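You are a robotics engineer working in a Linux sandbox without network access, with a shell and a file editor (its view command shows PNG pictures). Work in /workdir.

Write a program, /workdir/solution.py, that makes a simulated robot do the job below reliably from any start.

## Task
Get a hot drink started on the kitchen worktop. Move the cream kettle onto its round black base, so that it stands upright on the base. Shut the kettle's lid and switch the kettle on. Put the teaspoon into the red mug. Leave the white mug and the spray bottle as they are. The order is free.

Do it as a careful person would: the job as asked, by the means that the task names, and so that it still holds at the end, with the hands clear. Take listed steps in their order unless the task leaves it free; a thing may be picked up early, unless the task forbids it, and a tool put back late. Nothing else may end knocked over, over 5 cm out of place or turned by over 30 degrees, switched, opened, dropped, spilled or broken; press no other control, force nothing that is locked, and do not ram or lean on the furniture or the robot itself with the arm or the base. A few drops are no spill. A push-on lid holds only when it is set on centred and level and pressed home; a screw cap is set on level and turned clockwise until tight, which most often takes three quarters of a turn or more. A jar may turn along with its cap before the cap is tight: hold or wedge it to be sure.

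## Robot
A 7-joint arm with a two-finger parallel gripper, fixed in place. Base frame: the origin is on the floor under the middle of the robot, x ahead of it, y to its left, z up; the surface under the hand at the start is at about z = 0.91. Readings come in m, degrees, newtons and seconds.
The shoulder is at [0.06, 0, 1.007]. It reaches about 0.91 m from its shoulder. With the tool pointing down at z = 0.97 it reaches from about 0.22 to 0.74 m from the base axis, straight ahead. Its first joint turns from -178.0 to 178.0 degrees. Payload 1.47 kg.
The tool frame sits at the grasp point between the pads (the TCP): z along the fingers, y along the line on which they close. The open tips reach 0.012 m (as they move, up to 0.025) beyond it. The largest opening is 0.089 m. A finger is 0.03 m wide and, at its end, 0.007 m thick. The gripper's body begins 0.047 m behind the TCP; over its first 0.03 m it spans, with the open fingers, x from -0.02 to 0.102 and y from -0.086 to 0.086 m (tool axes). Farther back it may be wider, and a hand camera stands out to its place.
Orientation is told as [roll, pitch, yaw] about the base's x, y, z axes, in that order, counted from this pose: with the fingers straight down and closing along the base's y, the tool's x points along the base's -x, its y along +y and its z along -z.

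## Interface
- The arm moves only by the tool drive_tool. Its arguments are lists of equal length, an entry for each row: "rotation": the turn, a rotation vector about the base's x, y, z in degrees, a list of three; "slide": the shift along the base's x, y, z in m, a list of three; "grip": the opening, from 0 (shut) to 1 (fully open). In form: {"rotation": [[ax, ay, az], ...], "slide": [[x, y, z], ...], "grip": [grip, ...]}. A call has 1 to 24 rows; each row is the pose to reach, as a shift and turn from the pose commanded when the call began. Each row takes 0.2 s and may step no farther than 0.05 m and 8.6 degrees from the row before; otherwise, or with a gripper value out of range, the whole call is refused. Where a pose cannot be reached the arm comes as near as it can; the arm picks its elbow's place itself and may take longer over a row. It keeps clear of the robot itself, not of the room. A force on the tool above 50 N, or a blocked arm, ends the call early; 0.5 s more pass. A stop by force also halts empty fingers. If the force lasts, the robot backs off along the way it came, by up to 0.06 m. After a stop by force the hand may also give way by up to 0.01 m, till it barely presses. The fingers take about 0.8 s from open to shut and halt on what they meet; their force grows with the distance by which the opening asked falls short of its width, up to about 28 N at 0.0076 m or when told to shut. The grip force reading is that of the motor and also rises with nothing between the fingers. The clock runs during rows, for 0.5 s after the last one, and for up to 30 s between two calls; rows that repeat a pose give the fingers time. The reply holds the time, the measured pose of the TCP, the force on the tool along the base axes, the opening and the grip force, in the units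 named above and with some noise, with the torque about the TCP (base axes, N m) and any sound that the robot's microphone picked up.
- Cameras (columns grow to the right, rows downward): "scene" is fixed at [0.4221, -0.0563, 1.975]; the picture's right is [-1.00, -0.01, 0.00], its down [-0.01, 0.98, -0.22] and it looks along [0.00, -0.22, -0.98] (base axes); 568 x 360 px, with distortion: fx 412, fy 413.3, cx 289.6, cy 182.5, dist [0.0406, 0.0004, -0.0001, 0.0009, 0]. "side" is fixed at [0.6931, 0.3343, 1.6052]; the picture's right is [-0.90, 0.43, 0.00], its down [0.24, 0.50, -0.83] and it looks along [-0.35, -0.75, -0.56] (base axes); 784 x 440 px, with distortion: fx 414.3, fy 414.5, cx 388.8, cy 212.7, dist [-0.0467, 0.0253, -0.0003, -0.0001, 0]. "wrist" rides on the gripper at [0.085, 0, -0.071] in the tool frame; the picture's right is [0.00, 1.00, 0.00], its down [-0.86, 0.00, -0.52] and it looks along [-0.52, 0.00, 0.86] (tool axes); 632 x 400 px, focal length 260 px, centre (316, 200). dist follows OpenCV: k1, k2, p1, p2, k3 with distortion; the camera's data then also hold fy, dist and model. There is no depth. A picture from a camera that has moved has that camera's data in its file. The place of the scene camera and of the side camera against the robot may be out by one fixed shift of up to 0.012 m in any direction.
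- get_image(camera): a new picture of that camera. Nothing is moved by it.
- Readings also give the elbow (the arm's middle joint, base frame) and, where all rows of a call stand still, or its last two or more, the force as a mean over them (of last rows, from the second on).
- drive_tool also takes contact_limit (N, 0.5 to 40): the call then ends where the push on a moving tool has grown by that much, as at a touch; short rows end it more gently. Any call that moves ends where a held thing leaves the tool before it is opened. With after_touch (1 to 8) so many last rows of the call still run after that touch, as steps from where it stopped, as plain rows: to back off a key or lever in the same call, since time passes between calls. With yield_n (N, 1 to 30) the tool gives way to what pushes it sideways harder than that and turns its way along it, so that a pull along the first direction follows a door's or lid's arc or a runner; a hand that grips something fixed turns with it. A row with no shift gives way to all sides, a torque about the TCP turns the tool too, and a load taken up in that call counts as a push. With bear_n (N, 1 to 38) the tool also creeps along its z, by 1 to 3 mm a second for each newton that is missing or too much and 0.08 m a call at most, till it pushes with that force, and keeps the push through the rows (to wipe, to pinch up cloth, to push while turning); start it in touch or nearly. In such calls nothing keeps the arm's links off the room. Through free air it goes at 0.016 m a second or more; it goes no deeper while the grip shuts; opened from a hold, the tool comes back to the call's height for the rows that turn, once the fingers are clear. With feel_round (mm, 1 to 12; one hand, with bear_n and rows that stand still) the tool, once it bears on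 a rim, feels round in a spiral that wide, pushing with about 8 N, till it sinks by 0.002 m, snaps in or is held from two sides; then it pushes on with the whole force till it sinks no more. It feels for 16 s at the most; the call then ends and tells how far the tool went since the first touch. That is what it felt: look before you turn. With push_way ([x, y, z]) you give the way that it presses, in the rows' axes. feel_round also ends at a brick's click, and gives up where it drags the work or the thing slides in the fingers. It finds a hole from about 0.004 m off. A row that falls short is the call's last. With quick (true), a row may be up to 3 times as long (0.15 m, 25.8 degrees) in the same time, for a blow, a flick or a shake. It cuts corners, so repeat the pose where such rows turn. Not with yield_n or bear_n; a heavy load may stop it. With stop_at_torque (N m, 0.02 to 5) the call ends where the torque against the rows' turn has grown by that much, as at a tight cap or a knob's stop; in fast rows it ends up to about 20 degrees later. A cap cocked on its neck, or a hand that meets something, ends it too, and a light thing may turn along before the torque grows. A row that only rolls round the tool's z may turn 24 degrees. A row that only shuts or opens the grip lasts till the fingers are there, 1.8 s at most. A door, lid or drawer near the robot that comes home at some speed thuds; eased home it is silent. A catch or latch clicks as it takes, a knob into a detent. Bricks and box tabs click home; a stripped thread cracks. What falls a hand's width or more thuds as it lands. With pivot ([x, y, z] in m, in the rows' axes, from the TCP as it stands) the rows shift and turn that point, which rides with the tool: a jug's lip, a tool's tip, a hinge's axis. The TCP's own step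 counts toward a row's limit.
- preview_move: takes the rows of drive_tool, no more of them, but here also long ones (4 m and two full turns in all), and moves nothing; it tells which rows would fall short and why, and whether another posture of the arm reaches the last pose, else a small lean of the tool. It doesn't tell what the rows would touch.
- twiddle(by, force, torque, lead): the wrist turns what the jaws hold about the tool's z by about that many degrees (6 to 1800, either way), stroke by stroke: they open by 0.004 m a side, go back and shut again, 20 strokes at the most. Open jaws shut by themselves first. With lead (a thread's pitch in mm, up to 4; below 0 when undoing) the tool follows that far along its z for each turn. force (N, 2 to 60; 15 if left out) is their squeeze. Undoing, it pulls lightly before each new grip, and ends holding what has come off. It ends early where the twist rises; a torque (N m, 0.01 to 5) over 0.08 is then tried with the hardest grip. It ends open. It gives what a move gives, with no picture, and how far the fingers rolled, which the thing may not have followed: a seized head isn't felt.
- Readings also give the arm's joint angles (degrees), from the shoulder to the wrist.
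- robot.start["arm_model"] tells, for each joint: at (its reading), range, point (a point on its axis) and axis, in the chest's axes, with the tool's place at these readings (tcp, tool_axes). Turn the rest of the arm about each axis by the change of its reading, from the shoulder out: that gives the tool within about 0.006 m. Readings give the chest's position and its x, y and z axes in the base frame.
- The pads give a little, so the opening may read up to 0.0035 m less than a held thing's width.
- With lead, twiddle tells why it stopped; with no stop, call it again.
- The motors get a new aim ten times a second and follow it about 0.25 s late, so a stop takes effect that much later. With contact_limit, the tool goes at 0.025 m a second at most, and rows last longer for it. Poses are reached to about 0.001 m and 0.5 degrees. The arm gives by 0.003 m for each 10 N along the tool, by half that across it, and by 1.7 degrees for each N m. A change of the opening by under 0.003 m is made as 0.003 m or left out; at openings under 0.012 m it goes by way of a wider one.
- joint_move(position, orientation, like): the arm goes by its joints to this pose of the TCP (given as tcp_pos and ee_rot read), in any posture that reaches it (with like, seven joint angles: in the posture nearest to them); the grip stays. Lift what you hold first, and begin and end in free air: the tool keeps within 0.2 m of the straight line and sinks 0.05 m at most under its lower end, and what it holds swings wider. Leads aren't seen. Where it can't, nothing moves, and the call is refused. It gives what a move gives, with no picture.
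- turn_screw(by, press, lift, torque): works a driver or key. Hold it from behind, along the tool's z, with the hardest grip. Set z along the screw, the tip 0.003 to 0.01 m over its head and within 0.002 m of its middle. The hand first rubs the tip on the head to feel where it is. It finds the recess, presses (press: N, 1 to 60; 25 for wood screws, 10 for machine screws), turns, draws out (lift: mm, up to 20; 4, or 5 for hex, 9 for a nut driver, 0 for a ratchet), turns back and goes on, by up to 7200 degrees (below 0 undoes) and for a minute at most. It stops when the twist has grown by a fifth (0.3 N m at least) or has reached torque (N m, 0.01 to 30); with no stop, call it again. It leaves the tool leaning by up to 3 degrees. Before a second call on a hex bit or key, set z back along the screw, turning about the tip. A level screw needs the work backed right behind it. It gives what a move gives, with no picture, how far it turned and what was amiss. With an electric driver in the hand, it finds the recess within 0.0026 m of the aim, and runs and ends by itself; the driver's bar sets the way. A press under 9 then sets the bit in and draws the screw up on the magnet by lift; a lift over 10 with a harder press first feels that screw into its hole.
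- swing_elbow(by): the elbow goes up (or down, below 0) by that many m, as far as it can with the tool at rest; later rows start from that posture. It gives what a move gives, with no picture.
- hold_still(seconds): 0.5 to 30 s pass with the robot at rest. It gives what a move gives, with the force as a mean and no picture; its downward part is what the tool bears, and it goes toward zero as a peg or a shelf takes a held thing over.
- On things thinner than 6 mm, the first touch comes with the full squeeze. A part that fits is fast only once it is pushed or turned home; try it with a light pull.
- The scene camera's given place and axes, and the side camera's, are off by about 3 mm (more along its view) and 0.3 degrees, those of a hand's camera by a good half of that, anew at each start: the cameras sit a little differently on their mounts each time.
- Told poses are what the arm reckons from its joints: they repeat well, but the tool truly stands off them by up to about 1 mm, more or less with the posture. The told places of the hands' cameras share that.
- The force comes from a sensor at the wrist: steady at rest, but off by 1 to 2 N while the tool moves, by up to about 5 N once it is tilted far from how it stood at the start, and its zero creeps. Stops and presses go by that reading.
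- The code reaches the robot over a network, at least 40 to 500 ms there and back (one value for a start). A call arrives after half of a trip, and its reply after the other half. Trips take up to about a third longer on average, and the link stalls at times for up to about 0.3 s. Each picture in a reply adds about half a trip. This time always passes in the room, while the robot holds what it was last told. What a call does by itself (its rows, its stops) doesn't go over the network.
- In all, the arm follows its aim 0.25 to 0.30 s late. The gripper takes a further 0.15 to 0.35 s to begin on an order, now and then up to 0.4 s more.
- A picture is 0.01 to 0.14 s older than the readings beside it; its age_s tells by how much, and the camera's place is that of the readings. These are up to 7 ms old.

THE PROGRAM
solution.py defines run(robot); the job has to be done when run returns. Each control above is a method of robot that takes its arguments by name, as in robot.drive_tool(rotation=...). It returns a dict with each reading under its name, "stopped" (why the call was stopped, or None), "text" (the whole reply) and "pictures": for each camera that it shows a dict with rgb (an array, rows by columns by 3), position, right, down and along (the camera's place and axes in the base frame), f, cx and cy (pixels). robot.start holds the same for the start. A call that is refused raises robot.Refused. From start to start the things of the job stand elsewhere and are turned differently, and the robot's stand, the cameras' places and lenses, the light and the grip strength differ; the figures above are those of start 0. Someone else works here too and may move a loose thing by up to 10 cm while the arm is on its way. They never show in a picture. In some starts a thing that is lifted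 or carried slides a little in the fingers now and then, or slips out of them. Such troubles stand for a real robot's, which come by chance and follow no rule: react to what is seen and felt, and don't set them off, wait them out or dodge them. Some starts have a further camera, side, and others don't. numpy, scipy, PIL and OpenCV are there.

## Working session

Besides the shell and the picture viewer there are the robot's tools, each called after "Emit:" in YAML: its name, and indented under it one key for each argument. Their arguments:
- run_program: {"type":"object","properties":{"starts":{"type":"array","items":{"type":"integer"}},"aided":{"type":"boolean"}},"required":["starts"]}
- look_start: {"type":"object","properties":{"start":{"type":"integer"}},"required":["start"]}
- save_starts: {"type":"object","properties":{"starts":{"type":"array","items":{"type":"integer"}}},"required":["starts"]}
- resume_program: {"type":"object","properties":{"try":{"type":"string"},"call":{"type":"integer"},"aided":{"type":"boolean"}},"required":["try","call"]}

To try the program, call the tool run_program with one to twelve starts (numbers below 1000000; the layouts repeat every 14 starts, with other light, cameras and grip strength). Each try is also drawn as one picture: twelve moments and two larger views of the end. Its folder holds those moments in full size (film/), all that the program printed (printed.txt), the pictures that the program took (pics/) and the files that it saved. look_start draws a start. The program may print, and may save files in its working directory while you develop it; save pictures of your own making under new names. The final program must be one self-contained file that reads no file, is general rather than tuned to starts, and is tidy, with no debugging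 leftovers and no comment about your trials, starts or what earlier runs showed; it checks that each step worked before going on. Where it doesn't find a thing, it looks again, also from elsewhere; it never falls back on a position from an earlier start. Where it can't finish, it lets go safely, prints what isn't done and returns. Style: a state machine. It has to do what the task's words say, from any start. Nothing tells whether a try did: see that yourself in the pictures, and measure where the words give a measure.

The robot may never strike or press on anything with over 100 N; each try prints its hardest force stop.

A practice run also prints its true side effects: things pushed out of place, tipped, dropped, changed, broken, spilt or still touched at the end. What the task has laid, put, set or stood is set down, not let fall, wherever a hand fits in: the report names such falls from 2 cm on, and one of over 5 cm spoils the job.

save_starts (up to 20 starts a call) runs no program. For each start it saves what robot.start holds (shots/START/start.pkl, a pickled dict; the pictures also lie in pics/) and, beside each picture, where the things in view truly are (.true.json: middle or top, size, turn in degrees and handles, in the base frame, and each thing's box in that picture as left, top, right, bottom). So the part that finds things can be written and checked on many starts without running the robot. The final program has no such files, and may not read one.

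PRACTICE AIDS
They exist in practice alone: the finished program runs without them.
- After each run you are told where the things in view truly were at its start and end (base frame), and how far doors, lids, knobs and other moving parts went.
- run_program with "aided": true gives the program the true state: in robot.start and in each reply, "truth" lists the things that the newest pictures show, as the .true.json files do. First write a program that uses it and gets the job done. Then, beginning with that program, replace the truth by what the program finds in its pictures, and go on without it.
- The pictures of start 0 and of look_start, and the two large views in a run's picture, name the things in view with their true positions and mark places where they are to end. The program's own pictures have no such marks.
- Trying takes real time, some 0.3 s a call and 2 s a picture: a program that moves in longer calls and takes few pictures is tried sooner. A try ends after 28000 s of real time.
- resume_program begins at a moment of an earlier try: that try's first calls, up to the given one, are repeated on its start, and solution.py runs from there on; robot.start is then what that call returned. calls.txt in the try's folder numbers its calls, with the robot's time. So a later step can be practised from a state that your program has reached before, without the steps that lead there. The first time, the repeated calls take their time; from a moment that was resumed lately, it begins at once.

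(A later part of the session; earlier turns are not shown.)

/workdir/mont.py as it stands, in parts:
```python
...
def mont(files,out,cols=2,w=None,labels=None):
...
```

```bash
cd /workdir && cat p1_core.py
```

```text
"""Put the teaspoon into the red mug, move the kettle onto its base, shut its lid, switch it on.

A state machine (class Job) does the steps. Things are found by fitting simple shape models to the
pictures. Every move is chosen from many candidates, each simulated with a model of the arm and room.
Units are metres and degrees; poses are 4 x 4 matrices in the robot's base frame.
"""
import itertools
from collections import namedtuple

import cv2
import numpy as np
from scipy.optimize import minimize
from scipy.spatial.transform import Rotation

X, Y, Z = np.eye(3)
TOP = 0.91
FULL_OPENING = 0.0888


class Trouble(Exception):
    """A step did not go as expected."""


# ---------------------------------------------------------------- geometry

def unit(v):
    return v / np.linalg.norm(v, axis=-1, keepdims=True)


def heading(angle):
    angle = np.radians(angle)
    return np.stack([np.cos(angle), np.sin(angle), 0 * angle], -1)


def bearing(v):
    return np.degrees(np.arctan2(v[..., 1], v[..., 0]))


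def wrap(angle):
    return (angle + 180) % 360 - 180


def sind(angle):
    return np.sin(np.radians(angle))


def cosd(angle):
    return np.cos(np.radians(angle))


def pose(position=(0, 0, 0), axes=np.eye(3)):
    frame = np.eye(4)
    frame[:3, :3], frame[:3, 3] = axes, position
    return frame


def turned(axis, angle):
    return pose(axes=Rotation.from_rotvec(axis * angle, degrees=True).as_matrix())


def pointing(z, x):
    """Axes with the given z, and with x as near the given one as can be."""
    z = unit(z)
    x = unit(x - z * (x @ z))
    return np.stack([x, np.cross(z, x), z], 1)


def standing(x, y, yaw=0.0, z=TOP):
    return pose((x, y, z)) @ turned(Z, yaw)


def at(frame, points):
    return np.asarray(points) @ frame[:3, :3].T + frame[:3, 3]


def apart(a, b):
    """The level distance between two frames."""
    return float(np.linalg.norm(a[:2, 3] - b[:2, 3]))


def yaw_of(frame):
    return float(bearing(frame[:3, 0]))


def turn_between(a, b):
    """The rotation vectors (radians) that take the frames a to the frames b."""
    return Rotation.from_matrix(b[..., :3, :3] @ np.swapaxes(a[..., :3, :3], -1, -2)).as_rotvec()


def between(a, b, part):
    """The frames that lie this part of the way from a to b."""
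    out = a + (b - a) * part
    out[..., :3, :3] = Rotation.from_rotvec(turn_between(a, b) * part).as_matrix() @ a[..., :3, :3]
    return out


def steps_needed(a, b, shift, turn):
    far = np.linalg.norm(b[..., :3, 3] - a[..., :3, 3], axis=-1).max() / shift
    wide = np.degrees(np.linalg.norm(turn_between(a, b), axis=-1)).max() / turn
    return max(1, int(np.ceil(max(far, wide))))


def beads(radius, *corners, gap=None):
    """Balls (x, y, z, r) strung along a line through the corners."""
    points = [np.array(corners[0], float)]
    for a, b in zip(corners, corners[1:]):
        count = int(np.ceil(np.linalg.norm(np.subtract(b, a)) / (gap or radius)))
        points += list(np.linspace(a, b, count + 1)[1:])
    return np.c_[points, np.full(len(points), radius)]


def balls_at(frame, balls):
    return np.c_[at(frame, balls[:, :3]), balls[:, 3]]


# ---------------------------------------------------------------- shapes

# The room's frame is at the worktop's front right corner: x to the wall, y to the sink.
DEPTH = 0.62
SINK = ((0.09, 0.775), (0.595, 1.365))
FURNITURE = {
    "top": ((0, -0.7, -1), (0.7, 2.4, 0)),
    "wall": ((0.605, -1.5, -1), (1.5, 2.5, 2)),
    "cupboards": ((0.275, -0.01, 0.55), (0.7, 2.5, 2)),
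    "microwave": ((0.10, -0.62, -0.1), (0.53, -0.09, 0.25)),
    "tap": ((0.32, 0.96, 0), (0.6, 1.12, 0.35)),
}

# The kettle's frame is in the middle of its foot, with x towards the handle.
KETTLE_WALL = ((0.012, 0.0775), (0.03, 0.078), (0.19, 0.0625))
HANDLE = ((0.06, 0, 0.181), (0.1, 0, 0.181), (0.117, 0, 0.173), (0.125, 0, 0.155), (0.125, 0, 0.07),
          (0.119, 0, 0.056), (0.104, 0, 0.047), (0.072, 0, 0.041))
HANDLE_RADIUS = 0.0115
BAR_X, ARM_Z = 0.125, 0.181
LID_HINGE, LID_OPEN = np.array([0.0616, 0, 0.199]), 82.0
KNOB = np.array([-0.0745, 0, 0.026])
SWITCH_SIDE, SWITCH_ON = -60.0, 14.0
SWITCH_HINGE, PADDLE = np.array([0.0723, 0, 0.022]), np.array([0.041, 0, 0.004])
KETTLE_WEIGHT = 14.0
BASE_RADIUS, BASE_RIM, BASE_FLOOR = 0.0895, 0.023, 0.017
MUG_RADIUS, MUG_HEIGHT, MUG_FLOOR = 0.039, 0.095, 0.008
MUG_HANDLE = ((0.038, 0, 0.078), (0.058, 0, 0.079), (0.071, 0, 0.062), (0.064, 0, 0.038), (0.038, 0, 0.024))

# The teaspoon's frame is on the worktop under its middle, with x towards the bowl.
SPOON_END, SPOON_NECK, SPOON_TIP = np.array([[-0.069, 0, 0.002], [0.026, 0, 0.011], [0.071, 0, 0.008]])
SPOON_BALLS = np.vstack([beads(0.006, SPOON_END, SPOON_NECK, gap=0.015), beads(0.013, (0.04, 0, 0.008), (0.058, 0, 0.007))])
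KETTLE_BALLS = np.vstack([beads(0.082, (0, 0, 0.02), (0, 0, 0.13), gap=0.04), beads(0.02, (-0.062, 0, 0.19)),
                          beads(0.068, (0.045, 0, 0.255)), beads(0.016, *HANDLE[2:6], gap=0.04),
                          beads(0.018, 0.112 * heading(SWITCH_SIDE) + 0.02 * Z)])


def lid_frame(angle):
    return pose(LID_HINGE) @ turned(Y, angle)


def switch_frame(angle):
    return turned(Z, SWITCH_SIDE) @ pose(SWITCH_HINGE) @ turned(Y, angle)


def tip_reach(opening):
    """How far the finger tips stand beyond the TCP."""
    return np.interp(opening, [0, 0.03, 0.06, FULL_OPENING], [0.025, 0.025, 0.0215, 0.012])


def hand_balls(opening):
    """The hand in the tool's frame: the balls of the pads, and those of the rest."""
    tip, half = tip_reach(opening), opening / 2
    knuckle = [np.interp(opening, [0, 0.045, FULL_OPENING], v) for v in ([0.045, 0.063, 0.079], [-0.044, -0.051, -0.068])]
    pads, rest = [], []
    for side in (-1, 1):
        for x in (-0.009, 0.009):
            pads.append(beads(0.0065, (x, side * (half + 0.005), tip - 0.006), (x, side * (half + 0.006), tip - 0.032), gap=0.014))
        rest.append(beads(0.012, (0, side * (half + 0.009), tip - 0.046)))
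        rest.append(beads(0.008, (0, side * knuckle[0], knuckle[1])))
        rest.append(beads(0.028, (0, side * 0.029, -0.072)))
        rest.append(beads(0.036, (0, side * 0.019, -0.105)))
    rest += [beads(0.026, (0, 0, -0.07)), beads(0.048, (0, 0, -0.145)), beads(0.028, (-0.04, 0, -0.101)),
             beads(0.021, (0.093, 0, -0.083)), beads(0.012, (0.068, 0, -0.104), (0.048, 0, -0.117), gap=0.03)]
    return np.vstack(pads), np.vstack(rest)


def lowest_tip(axes):
    """The middle of the shut fingers' lowest edge, from the TCP."""
    slope = np.clip(axes[2, :2] / 0.15, -1, 1)
    return axes @ np.r_[-slope * (0.015, 0.007), tip_reach(0)]


# ---------------------------------------------------------------- the arm

# Balls round each link, from the shoulder, with all joints at zero.
LINKS = {
    1: beads(0.054, (0, 0, 0), (0, 0.072, 0), (0, 0.07, 0.12), (0, 0, 0.17), gap=0.075),
    2: beads(0.056, (0.02, 0, 0.22), (0.0525, 0.012, 0.293), gap=0.09),
    3: beads(0.051, (0.0525, -0.072, 0.293), (-0.025, -0.072, 0.38), (-0.025, 0, 0.38), (-0.025, 0, 0.44), gap=0.065),
    4: beads(0.046, (-0.025, 0, 0.49), (-0.025, -0.065, 0.575), (-0.025, -0.068, 0.6355), gap=0.065),
    5: np.vstack([beads(0.05, (-0.025, 0.005, 0.6355), (-0.101, 0, 0.63), gap=0.04),
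                  beads(0.046, (-0.101, 0, 0.605), (-0.101, 0, 0.7), gap=0.05)]),
}
LINK_OF = np.concatenate([[link] * len(balls) for link, balls in LINKS.items()])
# The robot's own column, and its mast with the head: x, y, inner and outer radius, foot and top.
ROBOT_POSTS = [(0.06, 0, -1, 0.07, 0, 0.93), (-0.115, 0.165, -1, 0.04, 0, 1.6), (-0.09, 0.17, -1, 0.12, 1.5, 1.8)]


class Arm:
    """Kinematics for many postures at once."""

    def __init__(self, start):
        model = start["arm_model"]
        chest = pose(start["chest position"], np.transpose(start["chest axes"]))
        self.low, self.high = np.transpose(model["range"])
        self.points = at(chest, model["point"])
        self.axes = unit(np.array(model["axis"]) @ chest[:3, :3].T)
        self.tool = chest @ pose(model["tcp"], Rotation.from_matrix(np.transpose(model["tool_axes"])).as_matrix())
        links, tool = self.forward(-np.array([model["at"]]))
        self.points, self.axes = (v[0] for v in self.joint_lines(links))
        self.tool, self.shoulder = tool[0], self.points[1]

    def forward(self, q):
        """How far each link has moved from the zero posture, and the tool's pose."""
        cross = np.cross(np.eye(3), self.axes[:, None])
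        angle = np.radians(q)[..., None, None]
        links = np.zeros(q.shape + (4, 4))
        links[..., :3, :3] = np.eye(3) + np.sin(angle) * cross + (1 - np.cos(angle)) * (cross @ cross)
        links[..., :3, 3] = self.points - (links[..., :3, :3] @ self.points[..., None])[..., 0]
        links[..., 3, 3] = 1
        for joint in range(1, 7):
            links[:, joint] = links[:, joint - 1] @ links[:, joint]
        return links, links[:, 6] @ self.tool

    def joint_lines(self, links):
        points = (links[..., :3, :3] @ self.points[..., None])[..., 0] + links[..., :3, 3]
        return points, (links[..., :3, :3] @ self.axes[..., None])[..., 0]

    def solve(self, goals, q, rounds):
        """Go to the goals by the least joint motion, as the robot does. Gives postures and what is left."""
        for remaining in range(rounds, -1, -1):
            links, tool = self.forward(q)
            error = np.c_[goals[:, :3, 3] - tool[:, :3, 3], 0.3 * turn_between(tool, goals)]
            if not remaining:
                return q, np.linalg.norm(error, axis=1)
            points, axes = self.joint_lines(links)
            rates = np.concatenate([np.cross(axes, tool[:, None, :3, 3] - points), 0.3 * axes], 2)
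            square = rates.transpose(0, 2, 1) @ rates + 5e-5 * np.eye(6)
            step = np.degrees(rates @ np.linalg.solve(square, error[..., None]))[..., 0]
            q = q + step / np.maximum(1, np.abs(step).max(1, keepdims=True) / 25)

    def postures(self, goals):
        """Postures for each goal, with the elbow and wrist either way. Gives the goals' indices too."""
        ways = list(itertools.product((0, -35, 35, -70, 70), (-1, 1)))
        index = np.repeat(np.arange(len(goals)), len(ways))
        swing, flip = np.tile(np.transpose(ways), len(goals))
        goals = goals[index]
        wrist = goals[:, :3, 3] - 0.25 * goals[:, :3, 2] - self.shoulder
        reach = np.linalg.norm(wrist, axis=1)
        bend = 2 * np.degrees(np.arccos(np.clip(reach / 0.68, 0, 0.97)))
        lean = 80 - np.degrees(np.arcsin(wrist[:, 2] / reach)) - bend / 2
        q = np.zeros((len(goals), 7))
        q[:, :4] = np.c_[bearing(wrist) + swing * np.where(lean > 0, 0.7, 1), lean, -swing, bend + 22]
        left = self.forward(q)[0][:, 3, :3, :3].transpose(0, 2, 1) @ goals[:, :3, :3] @ self.tool[:3, :3].T
        q[:, 4] = bearing(flip[:, None] * left[:, :, 2])
        q[:, 5] = flip * np.degrees(np.arccos(np.clip(left[:, 2, 2], -1, 1)))
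        q[:, 6] = bearing(flip[:, None] * left[:, 2] * (-1, 1, 1))
        q, error = self.solve(goals, q, 10)
        q = wrap(q)
        good = (error < 5e-4) & (self.slack(q) > 0)
        return index[good], q[good]

    def slack(self, q):
        """How far the postures keep from the joints' ends and from a stretched or folded elbow."""
        ends = np.minimum(q - self.low, self.high - q).min(1) - 6
        return np.minimum(ends, np.minimum(q[:, 3] - 32, 166 - q[:, 3]))

    def balls(self, q, *riders):
        """Balls round the links, and the given balls of the tool's frame, for each posture."""
        links, tool = self.forward(q)

        def carried(frames, balls):
            balls = np.broadcast_to(balls, (len(q),) + balls.shape[-2:])
            centres = balls[..., :3] @ frames[:, :3, :3].transpose(0, 2, 1) + frames[:, None, :3, 3]
            return np.concatenate([centres, balls[..., 3:]], -1)
        own = [carried(links[:, link], balls + np.r_[self.shoulder, 0]) for link, balls in LINKS.items()]
        return [np.concatenate(own, 1)] + [carried(tool, balls) for balls in riders]


# ---------------------------------------------------------------- obstacles and planning

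class Obstacles:
    """Named boxes in the room's frame, upright tubes and groups of balls."""

    def __init__(self, room):
        self.into_room = np.linalg.inv(room)
        self.boxes = list(FURNITURE.items())
        self.tubes, self.groups = [], []

    def add_tube(self, name, frame, outer, foot, top, inner=-1):
        self.tubes.append((name, (*frame[:2, 3], inner, outer, frame[2, 3] + foot, frame[2, 3] + top)))

    def add_balls(self, name, frame, balls):
        self.groups.append((name, balls_at(frame, balls)))

    def add_kettle(self, frame, lid):
        for radius, top in ((0.078, 0.07), (0.073, 0.11), (0.069, 0.15), (0.066, 0.2)):
            self.add_tube("kettle", frame, radius, 0, top)
        self.add_balls("kettle", frame, beads(0.016, (-0.064, 0, 0.185)))
        self.add_balls("handle", frame, beads(HANDLE_RADIUS, *HANDLE, gap=0.018))
        self.add_balls("switch", frame @ switch_frame(0), beads(0.013, PADDLE - 0.006 * Z))
        disc = [(x - 0.062, y, 0.002, 0.014) for x in np.arange(-0.04, 0.05, 0.02) for y in np.arange(-0.05, 0.06, 0.02)
                if np.hypot(x, y) < 0.056]
        self.add_balls("lid", frame @ lid_frame(lid), np.vstack([disc, beads(0.014, KNOB - 0.01 * Z)]))

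    def gap(self, balls, skip=()):
        """The least distance of each row of balls from the obstacles."""
        local = at(self.into_room, balls[..., :3])
        least = np.full(balls.shape[:-1], 1.0)
        for name, (low, high) in self.boxes:
            if name not in skip:
                out = np.maximum(low - local, local - high)
                least = np.minimum(least, np.linalg.norm(np.maximum(out, 0), axis=-1) + np.minimum(out.max(-1), 0))
        gaps = [(least - balls[..., 3]).min(-1)]
        gaps += [tube_gap(balls, tube) for name, tube in self.tubes if name not in skip]
        gaps += [ball_gap(balls, group[None]) for name, group in self.groups if name not in skip]
        return np.min(gaps, 0)


def tube_gap(balls, tube):
    x, y, inner, outer, foot, top = tube
    radius = np.hypot(balls[..., 0] - x, balls[..., 1] - y)
    across, up = np.maximum(inner - radius, radius - outer), np.maximum(foot - balls[..., 2], balls[..., 2] - top)
    distance = np.hypot(np.maximum(across, 0), np.maximum(up, 0)) + np.minimum(np.maximum(across, up), 0)
    return (distance - balls[..., 3]).min(-1)


def ball_gap(a, b):
    squares = (a[..., :3] ** 2).sum(-1)[:, :, None] + (b[..., :3] ** 2).sum(-1)[:, None] \
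        - 2 * a[..., :3] @ b[..., :3].transpose(0, 2, 1)
    return (np.sqrt(np.maximum(squares, 0)) - a[..., 3][:, :, None] - b[..., 3][:, None]).min((1, 2))


# One stretch of a move. touch: what the pads may touch; near: what the hand may come close to;
# laden: whether the option's load rides along; rests: what that load may touch.
Leg = namedtuple("Leg", "obstacles opening touch near laden rests", defaults=((), (), False, ()))
# One way of doing a move: a pose for the end of each leg, a cost, the load's balls in the tool's frame.
Option = namedtuple("Option", "poses cost load note", defaults=(0.0, None, None))
Plan = namedtuple("Plan", "poses first last score note")


class Planner:
    LINK_MARGIN, HAND_MARGIN, NEAR_MARGIN = 0.015, 0.008, 0.001

    def __init__(self, arm):
        self.arm = arm
        self.random = np.random.default_rng(0)

    def room_left(self, q, leg, load=None):
        """The clearance of each posture beyond the margins."""
        riders = hand_balls(leg.opening) + ((load,) if leg.laden else ())
        links, pads, rest, *carried = self.arm.balls(q, *riders)
        things = leg.obstacles
        hand = np.concatenate([pads[:, ::3], rest] + carried, 1)
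        gaps = [things.gap(links) - self.LINK_MARGIN,
                things.gap(rest, leg.touch + leg.near) - self.HAND_MARGIN,
                things.gap(pads, leg.touch + leg.near) - self.HAND_MARGIN,
                tube_gap(np.concatenate([links[:, LINK_OF > 2], hand], 1), ROBOT_POSTS[0]) - 0.01,
                ball_gap(hand, links[:, LINK_OF < 5]) - 0.005,
                ball_gap(links[:, LINK_OF == 5], links[:, LINK_OF < 3]) - 0.005]
        gaps += [tube_gap(np.concatenate([links, hand], 1), post) - 0.02 for post in ROBOT_POSTS[1:]]
        gaps += [things.gap(balls, leg.rests) - 0.004 for balls in carried]
        gaps = np.min(gaps, 0)
        if leg.touch or leg.near:
            close = np.minimum(things.gap(rest), things.gap(pads, leg.touch)) - self.NEAR_MARGIN
            gaps = np.minimum(gaps, 4 * close)
        return gaps

    def simulate(self, poses, loads, legs, index, q):
        """Follow the options from these postures. Gives those that work, with their ends and scores."""
        first, gap, slack = q, np.full(len(q), 1.0), np.full(len(q), 180.0)
        for k, leg in enumerate(legs):
            before = max(k - 1, 0)
            count = steps_needed(poses[index, before], poses[index, k], 0.02, 6) if len(q) else 0
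            for step in range(1, count + 1):
                goals = between(poses[index, before], poses[index, k], step / count)
                new, error = self.arm.solve(goals, q, 3)
                slack = np.minimum(slack, self.arm.slack(new))
                gap = np.minimum(gap, self.room_left(new, leg, loads[index] if leg.laden else None))
                good = (error < 1e-3) & (np.abs(new - q).max(1) < 14) & (slack > 0) & (gap > 0)
                index, first, q, gap, slack = (v[good] for v in (index, first, new, gap, slack))
                if not len(q):
                    break
        return index, first, q, np.minimum(gap, 0.025) / 0.0125 + np.minimum(slack, 25) / 25

    def plans(self, options, legs, now, from_here=False):
        """The options that work, best first. With from_here they begin in the present posture."""
        if not options:
            return []
        poses = np.array([option.poses for option in options])
        loads = np.array([option.load for option in options]) if options[0].load is not None else None
        if from_here:
            index, q = np.arange(len(options)), np.tile(now, (len(options), 1))
        else:
            index, q = self.arm.postures(poses[:, 0])
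        index, first, last, score = self.simulate(poses, loads, legs, index, q)
        score -= np.array([option.cost for option in options])[index] + np.linalg.norm(first - now, axis=1) / 250
        return [Plan(poses[index[k]], first[k], last[k], score[k], options[index[k]].note) for k in np.argsort(-score)]

    def free_lines(self, starts, ends, leg, load):
        """Which straight joint moves are free. Their ends may lie closer to things than their middles."""
        starts, ends = np.broadcast_arrays(np.atleast_2d(starts), np.atleast_2d(ends))
        length = np.abs(ends - starts).max(1)
        begin = min(0.0, self.room_left(starts[:1], leg, load)[0] - 0.002)
        alive = np.arange(len(starts))
        for part in self.random.permutation(np.linspace(0, 1, int(length.max() / 3) + 2)):
            q = starts[alive] + (ends[alive] - starts[alive]) * part
            along = length[alive]
            wanted = np.minimum(0.015, np.minimum(begin + 0.0008 * along * part, 0.0008 * along * (1 - part) - 0.002))
            alive = alive[self.room_left(q, leg, load) > wanted]
            if not len(alive):
                break
        return np.isin(np.arange(len(starts)), alive)

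    def route(self, start, goal, leg, load=None):
        """Postures that lead from start to goal in straight joint moves, or None."""
        if self.free_lines(start, goal, leg, load)[0]:
            return [goal]
        for spread in (15, 35):
            vias = start + (goal - start) * self.random.random((400, 1)) + self.random.normal(0, spread, (400, 7))
            vias[::2, 1] = self.random.uniform(-45, 5, 200)
            vias[::2, 3] = self.random.uniform(70, 130, 200)
            vias = vias[(self.arm.slack(vias) > 0) & (self.room_left(vias, leg, load) > 0.03)]
            if not len(vias):
                continue
            out, on = self.free_lines(start, vias, leg, load), self.free_lines(goal, vias, leg, load)
            to_via, from_via = (np.linalg.norm(vias - end, axis=1) for end in (start, goal))
            if (out & on).any():
                return [vias[np.argmin(np.where(out & on, to_via + from_via, np.inf))], goal]
            pairs = list(itertools.product(np.flatnonzero(out), np.flatnonzero(on)))
            pairs.sort(key=lambda p: to_via[p[0]] + np.linalg.norm(vias[p[0]] - vias[p[1]]) + from_via[p[1]])
            if pairs:
                a, b = np.transpose(pairs[:150])
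                free = np.flatnonzero(self.free_lines(vias[a], vias[b], leg, load))
                if len(free):
                    return [vias[a[free[0]]], vias[b[free[0]]], goal]
        return None
```

```bash
cd /workdir && cat devlib.py hand.py t8.py mont.py last.sh; cat t6.py | head -60; cat t7.py
```

```text
import pickle,json,glob,numpy as np,cv2
from scipy.spatial.transform import Rotation as Rot
class Cam:
    def __init__(s,p):
        s.rgb=p.get('rgb'); s.p=np.array(p['position'],float)
        R=np.array([p['right'],p['down'],p['along']],float)
        u,_,vt=np.linalg.svd(R); s.R=u@vt
        s.K=np.array([[p['f'],0,p['cx']],[0,p.get('fy',p['f']),p['cy']],[0,0,1.]])
        s.d=np.array(p.get('dist',np.zeros(5)),float)
    def proj(s,P):
        P=np.asarray(P,float); c=(P.reshape(-1,3)-s.p)@s.R.T
        x=c[:,0]/c[:,2];y=c[:,1]/c[:,2];r=x*x+y*y;k1,k2,p1,p2,k3=s.d
        g=1+r*(k1+r*(k2+r*k3))
        xd=x*g+2*p1*x*y+p2*(r+2*x*x);yd=y*g+p1*(r+2*y*y)+2*p2*x*y
        o=np.stack([xd*s.K[0,0]+s.K[0,2],yd*s.K[1,1]+s.K[1,2]],1)
        o[(c[:,2]<0.01)|(r>4)]=np.nan
        return o.reshape(P.shape[:-1]+(2,))
    def ray(s,uv):
        uv=np.asarray(uv,float); n=cv2.undistortPoints(uv.reshape(-1,1,2),s.K,s.d).reshape(-1,2)
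        d=np.c_[n,np.ones(len(n))]@s.R
        return (d/np.linalg.norm(d,axis=1,keepdims=True)).reshape(uv.shape[:-1]+(3,))
    def onz(s,uv,z):
        d=s.ray(uv); return s.p+d*((z-s.p[2])/d[...,2])[...,None]
def start(i): return pickle.load(open(f'shots/{i}/start.pkl','rb'))
def truth(i):
    out=[]
    for f in sorted(glob.glob(f'shots/{i}/pics/*.true.json')):
        for t in json.load(open(f))['things']:
            t=dict(t);t.pop('box',None)
            if t not in out: out.append(t)
    return out
def loadpic(f):
    p=json.load(open(f[:-4]+'.json')); p['rgb']=cv2.imread(f)[...,::-1].copy(); return p
def Rz(a):
    a=np.radians(a);return np.array([[np.cos(a),-np.sin(a),0],[np.sin(a),np.cos(a),0],[0,0,1]])
def tri(cams,uvs):
    A=np.zeros((3,3));b=np.zeros(3)
    for c,uv in zip(cams,uvs):
        d=c.ray(uv);M=np.eye(3)-np.outer(d,d);A+=M;b+=M@c.p
    return np.linalg.solve(A,b)
import numpy as np
from scipy.spatial.transform import Rotation as Rot
R0=np.diag([-1.,1,-1])
def unit(v): v=np.asarray(v,float); return v/np.linalg.norm(v)
def frame(z,x):
    z=unit(z); x=unit(np.asarray(x,float)-z*np.dot(x,z)); return np.stack([x,np.cross(z,x),z],1)
def rv(v): return Rot.from_rotvec(v,degrees=True).as_matrix()
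def rvec(R): return Rot.from_matrix(R).as_rotvec(degrees=True)
def hd(a): return np.array([np.cos(np.radians(a)),np.sin(np.radians(a)),0])
UP=np.array([0,0,1.])
def rpy(R): return Rot.from_matrix(R@R0.T).as_euler('xyz',degrees=True)
CAMP=np.array([0.085,0,-0.071]); CAMR=np.array([[0,1,0],[-0.856,0,-0.517],[-0.517,0,0.856]])
class Hand:
    def __init__(s,robot):
        s.r=robot; s.take(robot.start); s.p,s.R=s.mp,s.mR; s.g=min(1,robot.start['gripper_width']/0.0887)
    def take(s,o):
        s.o=o; s.mp=np.array(o['tcp_pos']); s.mR=Rot.from_euler('xyz',o['ee_rot'],degrees=True).as_matrix()@R0
        s.q=np.array(o['joint angles']); return o
    def show(s,tag=''):
        o=s.o; print(tag,'t',o['time_s'],'p',o['tcp_pos'],'err',np.round((s.mp-s.p)*1000,1),np.round(rvec(s.mR@s.R.T),1),'F',o['ft_force'],'T',o['ft_torque'],'w',o['gripper_width'],o['grasp_force'],'q',o['joint angles'],o['stopped'] or '',[l for l in o['text'].split('\n') if 'sound' in l.lower()])
    def rows(s,poses,g=None,**k):
        if g is not None: s.g=g
        for i in range(0,len(poses),22):
            c=poses[i:i+22]
            o=s.take(s.r.drive_tool(rotation=[rvec(R@s.R.T).tolist() for p,R in c],slide=[(p-s.p).tolist() for p,R in c],grip=[s.g]*len(c),**k))
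            if o['stopped']: s.p,s.R=s.mp,s.mR; return o
            s.p,s.R=c[-1]
        return o
    def line(s,p=None,R=None,step=0.04,astep=8,p0=None,Ra=None):
        p0=s.p if p0 is None else p0; Ra=s.R if Ra is None else Ra
        p=p0 if p is None else np.array(p,float); R=Ra if R is None else R
        w=rvec(R@Ra.T); n=max(1,int(np.ceil(max(np.linalg.norm(p-p0)/step,np.linalg.norm(w)/astep))))
        return [(p0+(p-p0)*t,rv(w*t)@Ra) for t in np.arange(1,n+1)/n]
    def go(s,p=None,R=None,step=0.04,astep=8,g=None,**k): return s.rows(s.line(p,R,step,astep),g,**k)
    def grip(s,g): return s.rows([(s.p,s.R)]*2,g)
    def jm(s,p,R,like=None):
        k={} if like is None else {'like':list(map(float,like))}
        o=s.take(s.r.joint_move(position=list(map(float,p)),orientation=rpy(R).tolist(),**k)); s.p,s.R=(s.mp,s.mR) if o['stopped'] else (np.array(p,float),R); return o
    def still(s,t=0.5): return s.take(s.r.hold_still(seconds=t))
    def pic(s,c='wrist'): return s.r.get_image(camera=c)
def lookat(cp,target,up=UP):
    a=unit(np.array(target)-cp); d=unit(-up+a*np.dot(up,a)); C=np.array([np.cross(d,a),d,a])
    R=C.T@CAMR; u,_,vt=np.linalg.svd(R); R=u@vt
    return np.array(cp)-R@CAMP,R
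def thing(o,n): return [t for t in o['truth'] if t['name']==n][0]
from devlib import *
from t6 import KF
from p1_core import *
import time
def layout(i):
    a,u0,v0=KF[i];room=turned(Z,a)@pose((u0,v0,TOP));T=truth(i);g=lambda n:[t for t in T if t['name']==n]
    k=g('kettle')[0];c=np.array(k['centre'])-0.0316*heading(k['yaw'])
    mg=lambda m:standing(*(np.array(m['centre'])-0.019*heading(m['yaw']))[:2],m['yaw'])
    wh=room@standing(0.2,0.52,-50,0)@pose((-0.019,0,0))
    reds=[mg(m) for m in g('mug') if apart(mg(m),wh)>0.03]
    s=g('teaspoon')[0];b=g('kettle base')[0]
    return dict(room=room,kettle=standing(c[0],c[1],k['yaw']),base=standing(*b.get('top',b.get('centre'))[:2]),red=reds[0],white=wh,bottle=room@standing(.48,.6,-90,0),spoon=standing(*s['centre'][:2],s['yaw']))
if __name__=='__main__':
  np.set_printoptions(precision=3,suppress=True,linewidth=150)
  for i in range(14):
    L=layout(i);inv=np.linalg.inv(L['room']);print(i,*['%s %s %d'%(k,(inv@v)[:2,3],yaw_of(inv@v)) for k,v in L.items() if k in('kettle','base','red','spoon')])
  s=start(6);A=Arm(s);q=np.array([s['joint angles']]);print(A.forward(q)[1],s['tcp_pos'])
  g=pose((.5,.1,1.1),pointing(X-Z,Z));t=time.time();print(A.postures(g[None]));
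  t=time.time();A.postures(np.array([g]*300));print(time.time()-t)
import sys,cv2,numpy as np
def mont(files,out,cols=2,w=None,labels=None):
    ims=[cv2.imread(f) if isinstance(f,str) else f for f in files]
    if w: ims=[cv2.resize(i,(w,int(i.shape[0]*w/i.shape[1])),interpolation=cv2.INTER_AREA if w<i.shape[1] else cv2.INTER_CUBIC) for i in ims]
    H=max(i.shape[0] for i in ims);W=max(i.shape[1] for i in ims)
    rows=-(-len(ims)//cols)
    M=np.zeros((rows*H,cols*W,3),np.uint8)
    for k,i in enumerate(ims):
        i=i.copy()
        if labels: cv2.putText(i,str(labels[k]),(4,16),0,0.55,(0,255,255),2)
        M[k//cols*H:k//cols*H+i.shape[0],k%cols*W:k%cols*W+i.shape[1]]=i
    cv2.imwrite(out,M)
if __name__=='__main__':
    mont(sys.argv[4:],sys.argv[1],int(sys.argv[2]),int(sys.argv[3]) or None,[f.split('/')[-1][:-4] for f in sys.argv[4:]])
d=$(ls -d runs/* | tail -1); cat $d/printed.txt | cut -c1-260; rm -f v/a.png; python3 mont.py v/a.png ${1:-3} ${2:-560} $(ls $d/pics/*.png | grep -v '/000_') 2>/dev/null
from devlib import *
from mont import mont
# kitchen frame: u from front edge, v from right end ; per layout (angle, u0, v0)
KF={i:(-45,0.28,-0.35) for i in range(14)}
KF.update({0:(-45,.28,-.40),1:(-45,.28,-.30),2:(0,.28,-.35),4:(0,.28,-.35),6:(0,.28,-.40),5:(-45,.33,-.40),9:(-45,.28,-.30),10:(-45,.28,-.40),11:(-90,.28,-.05),12:(-45,.28,-.25),13:(-45,.28,-.30)})
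def box(im,c,T,lo,hi,col):
    import itertools
    for a in range(3):
        for b in itertools.product((0,1),repeat=2):
            p=np.zeros((20,3));o=[k for k in range(3) if k!=a]
            p[:,a]=np.linspace(lo[a],hi[a],20)
            for k,bb in zip(o,b): p[:,k]=(lo,hi)[bb][k]
            uv=c.proj(T(p));uv=uv[np.isfinite(uv).all(1)]
            if len(uv)>1: cv2.polylines(im,[(uv*16).astype('i4')],False,col,1,cv2.LINE_AA,4)
if __name__=='__main__':
  for i,uv in ((1,(590,410)),(12,(612,403)),(3,(639,365)),(9,(653,383))): print(Cam(start(i)['pictures']['side']).onz(np.array(uv),0.745))
  print(tri([Cam(start(i)['pictures']['side']) for i in (1,12)],[np.array([680,251]),np.array([698,195])]))
  ims=[]
  for i,cn in [(1,'side'),(12,'side'),(11,'scene'),(2,'side'),(11,'side'),(6,'side')]:
    c=Cam(start(i)['pictures'][cn]);im=c.rgb[...,::-1].copy();a,u0,v0=KF[i];T=lambda p:(p+[u0,v0,0])@Rz(a).T
    box(im,c,T,(0,0,.91),(.62,1.6,.91),(0,0,255))
    box(im,c,T,(.30,0,1.46),(.62,1.6,2.0),(255,0,0))
    box(im,c,T,(.13,-.6,.86),(.5,-.1,1.15),(0,255,0))
    box(im,c,T,(.33,1.03,.91),(.58,1.09,1.25),(255,0,255))
    box(im,c,lambda p:p,(-.18,.09,.74),(-.12,.15,1.6),(0,255,255))
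    box(im,c,lambda p:p,(-.2,-.15,.74),(.2,.15,.74),(0,255,255))
    ims.append(im)
  mont(ims,'v/a.png',2,784)
from devlib import *
from hand import hd,UP
from mont import mont
def rect(f,o,e1,e2,r1,r2,s=0.00025):
    c=Cam(loadpic(f));A,B=np.meshgrid(np.arange(*r1,s),np.arange(r2[1],r2[0],-s));P=o+A[...,None]*e1+B[...,None]*e2
    m=np.nan_to_num(c.proj(P),nan=-1).astype('f4');im=cv2.remap(c.rgb[...,::-1].copy(),m[...,0],m[...,1],2);im=(255*(im/255)**0.6).astype('u1')
    for k in np.arange(r1[0],r1[1],0.01):
        x=int(round((k-r1[0])/s));im[::5,x:x+1]=(0,0,255);cv2.putText(im,'%d'%round(k*1000),(x,im.shape[0]-4),0,0.35,(255,0,0))
    for k in np.arange(r2[1],r2[0],-0.01):
        y=int(round((r2[1]-k)/s));im[y:y+1,::5]=(0,0,255);cv2.putText(im,'%d'%round(k*1000),(0,y),0,0.35,(255,0,0))
    return im
if __name__=='__main__':
  D='runs/008_start6/pics/';c=np.array([.373,.146,.91]);d=hd(100);n=hd(190)
  a=(-.1,.1)
  mont([rect(D+'016_wrist.png',c+UP*.006,d,n,a,(-.03,.03)),rect(D+'030_wrist.png',c+UP*.006,d,n,a,(-.03,.03)),rect(D+'023_wrist.png',c,d,UP,a,(-.02,.04)),rect('runs/002_start6/pics/004_wrist.png',c,d,UP,a,(-.02,.04)),rect(D+'000_side.png',c,d,UP,a,(-.02,.04)),rect('runs/003_start6/pics/000_wrist.png',c,d,UP,a,(-.02,.04)),
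   rect(D+'006_wrist.png',np.array([.383,-.115,.933]),hd(90),hd(0),a,(-.03,.03)),rect(D+'006_wrist.png',np.array([.383,-.115,.933]),hd(0),hd(90),a,(-.03,.03))],'v/a.png',2)
  C=[Cam(loadpic(D+f+'_wrist.png')) for f in ('016','030','006','010')];k=632/600
  print('end',(tri(C,[np.array(u)*k for u in ((304,193),(298,283),(100,203),(38,51))])-c)@np.array([d,n,UP]).T)
  print('neck',(tri(C[:2],[np.array(u)*k for u in ((307,62),(301,115))])-c)@np.array([d,n,UP]).T)
```

```bash
cd /workdir && ls shots/*/pics | head -40; python3 t8.py; python3 - <<'E'
from mont import mont
import glob
mont([f'shots/{i}/pics/000_scene.png' for i in range(14)],'v/a.png',4,480,labels=list(range(14)))
import os
fs=[f'shots/{i}/pics/000_side.png' for i in range(14) if os.path.exists(f'shots/{i}/pics/000_side.png')]
mont(fs,'v/b.png',3,640,labels=[f.split('/')[1] for f in fs])
mont([f'shots/{i}/pics/000_wrist.png' for i in range(14)],'v/c.png',4,480,labels=list(range(14)))
E
```

```text
shots/0/pics:
000_scene.json
000_scene.png
000_scene.true.json
000_side.json
000_side.png
000_side.true.json
000_wrist.json
000_wrist.png
000_wrist.true.json

shots/1/pics:
000_scene.json
000_scene.png
000_scene.true.json
000_side.json
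000_side.png
000_side.true.json
000_wrist.json
000_wrist.png
000_wrist.true.json

shots/10/pics:
000_scene.json
000_scene.png
000_scene.true.json
000_side.json
000_side.png
000_side.true.json
000_wrist.json
000_wrist.png
000_wrist.true.json

shots/11/pics:
000_scene.json
000_scene.png
000_scene.true.json
000_side.json
000_side.png
000_side.true.json
0 kettle [0.449 0.409] -167 base [0.376 0.165] 45 red [0.231 0.713] 0 spoon [0.062 0.59 ] -119
1 kettle [0.526 0.413] -82 base [0.265 0.149] 45 red [0.366 0.624] -141 spoon [0.095 0.719] 104
2 kettle [0.287 0.291] 5 base [0.363 0.087] 0 red [0.383 0.643] -109 spoon [0.13  0.639] 179
3 kettle [0.471 0.434] -96 base [0.273 0.091] 45 red [0.097 0.743] -177 spoon [0.244 0.672] 40
4 kettle [0.373 0.275] 101 base [0.111 0.162] 0 red [0.103 0.719] -3 spoon [0.031 0.576] 87
5 kettle [0.37 0.45] -89 base [0.376 0.166] 45 red [0.066 0.527] 91 spoon [0.059 0.703] -46
6 kettle [0.459 0.361] 177 base [0.103 0.285] 0 red [0.246 0.658] 119 spoon [0.093 0.546] 100
7 kettle [0.37 0.45] -89 base [0.232 0.128] 45 red [0.351 0.639] -100 spoon [0.063 0.527] -119
8 kettle [0.37 0.45] -89 base [0.372 0.168] 45 red [0.359 0.65 ] 120 spoon [0.051 0.718] -59
9 kettle [0.371 0.45 ] -89 base [0.385 0.156] 45 red [0.345 0.65 ] -84 spoon [0.177 0.714] -13
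10 kettle [0.482 0.264] -171 base [0.14  0.169] 45 red [0.122 0.742] -4 spoon [0.074 0.553] 86
11 kettle [0.533 0.316] -77 base [0.268 0.127] 89 red [0.305 0.693] -115 spoon [0.062 0.646] 167
12 kettle [0.528 0.413] -74 base [0.468 0.106] 45 red [0.28  0.662] 54 spoon [0.071 0.679] -131
13 kettle [0.467 0.44 ] -168 base [0.435 0.108] 45 red [0.219 0.701] -35 spoon [0.062 0.727] -1
[[[-1.    -0.     0.     0.314]
  [-0.     1.     0.     0.063]
  [-0.     0.    -1.     1.297]
  [ 0.     0.     0.     1.   ]]] [0.3141, 0.0628, 1.2968]
(array([0, 0, 0, 0, 0, 0, 0, 0, 0]), array([[  27.073,  -12.164,   -0.668,  113.302,  150.997,  -40.728, -137.966],
       [  21.187,  -33.858,   -5.4  ,  144.35 ,  -30.167,   28.502,   36.879],
       [  -3.398,  -13.245,   22.957,  112.04 ,  164.526,  -38.529, -150.531],
       [  -3.648,  -35.727,   17.559,  145.749,   -0.713,   24.69 ,   15.379],
       [  65.933,  -15.39 ,  -30.955,  115.555,  135.008,  -45.838, -123.779],
       [  53.152,  -39.446,  -30.293,  141.338,  -56.158,   41.457,   54.824],
       [ -12.   ,  -37.641,   25.474,  145.551,   11.26 ,   25.179,    6.606],
       [  94.826,  -24.714,  -49.697,  118.229,  118.775,  -55.506, -111.016],
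       [  71.844,  -48.346,  -40.92 ,  139.744,  -68.765,   54.383,   62.054]]))
0.17703032493591309
```

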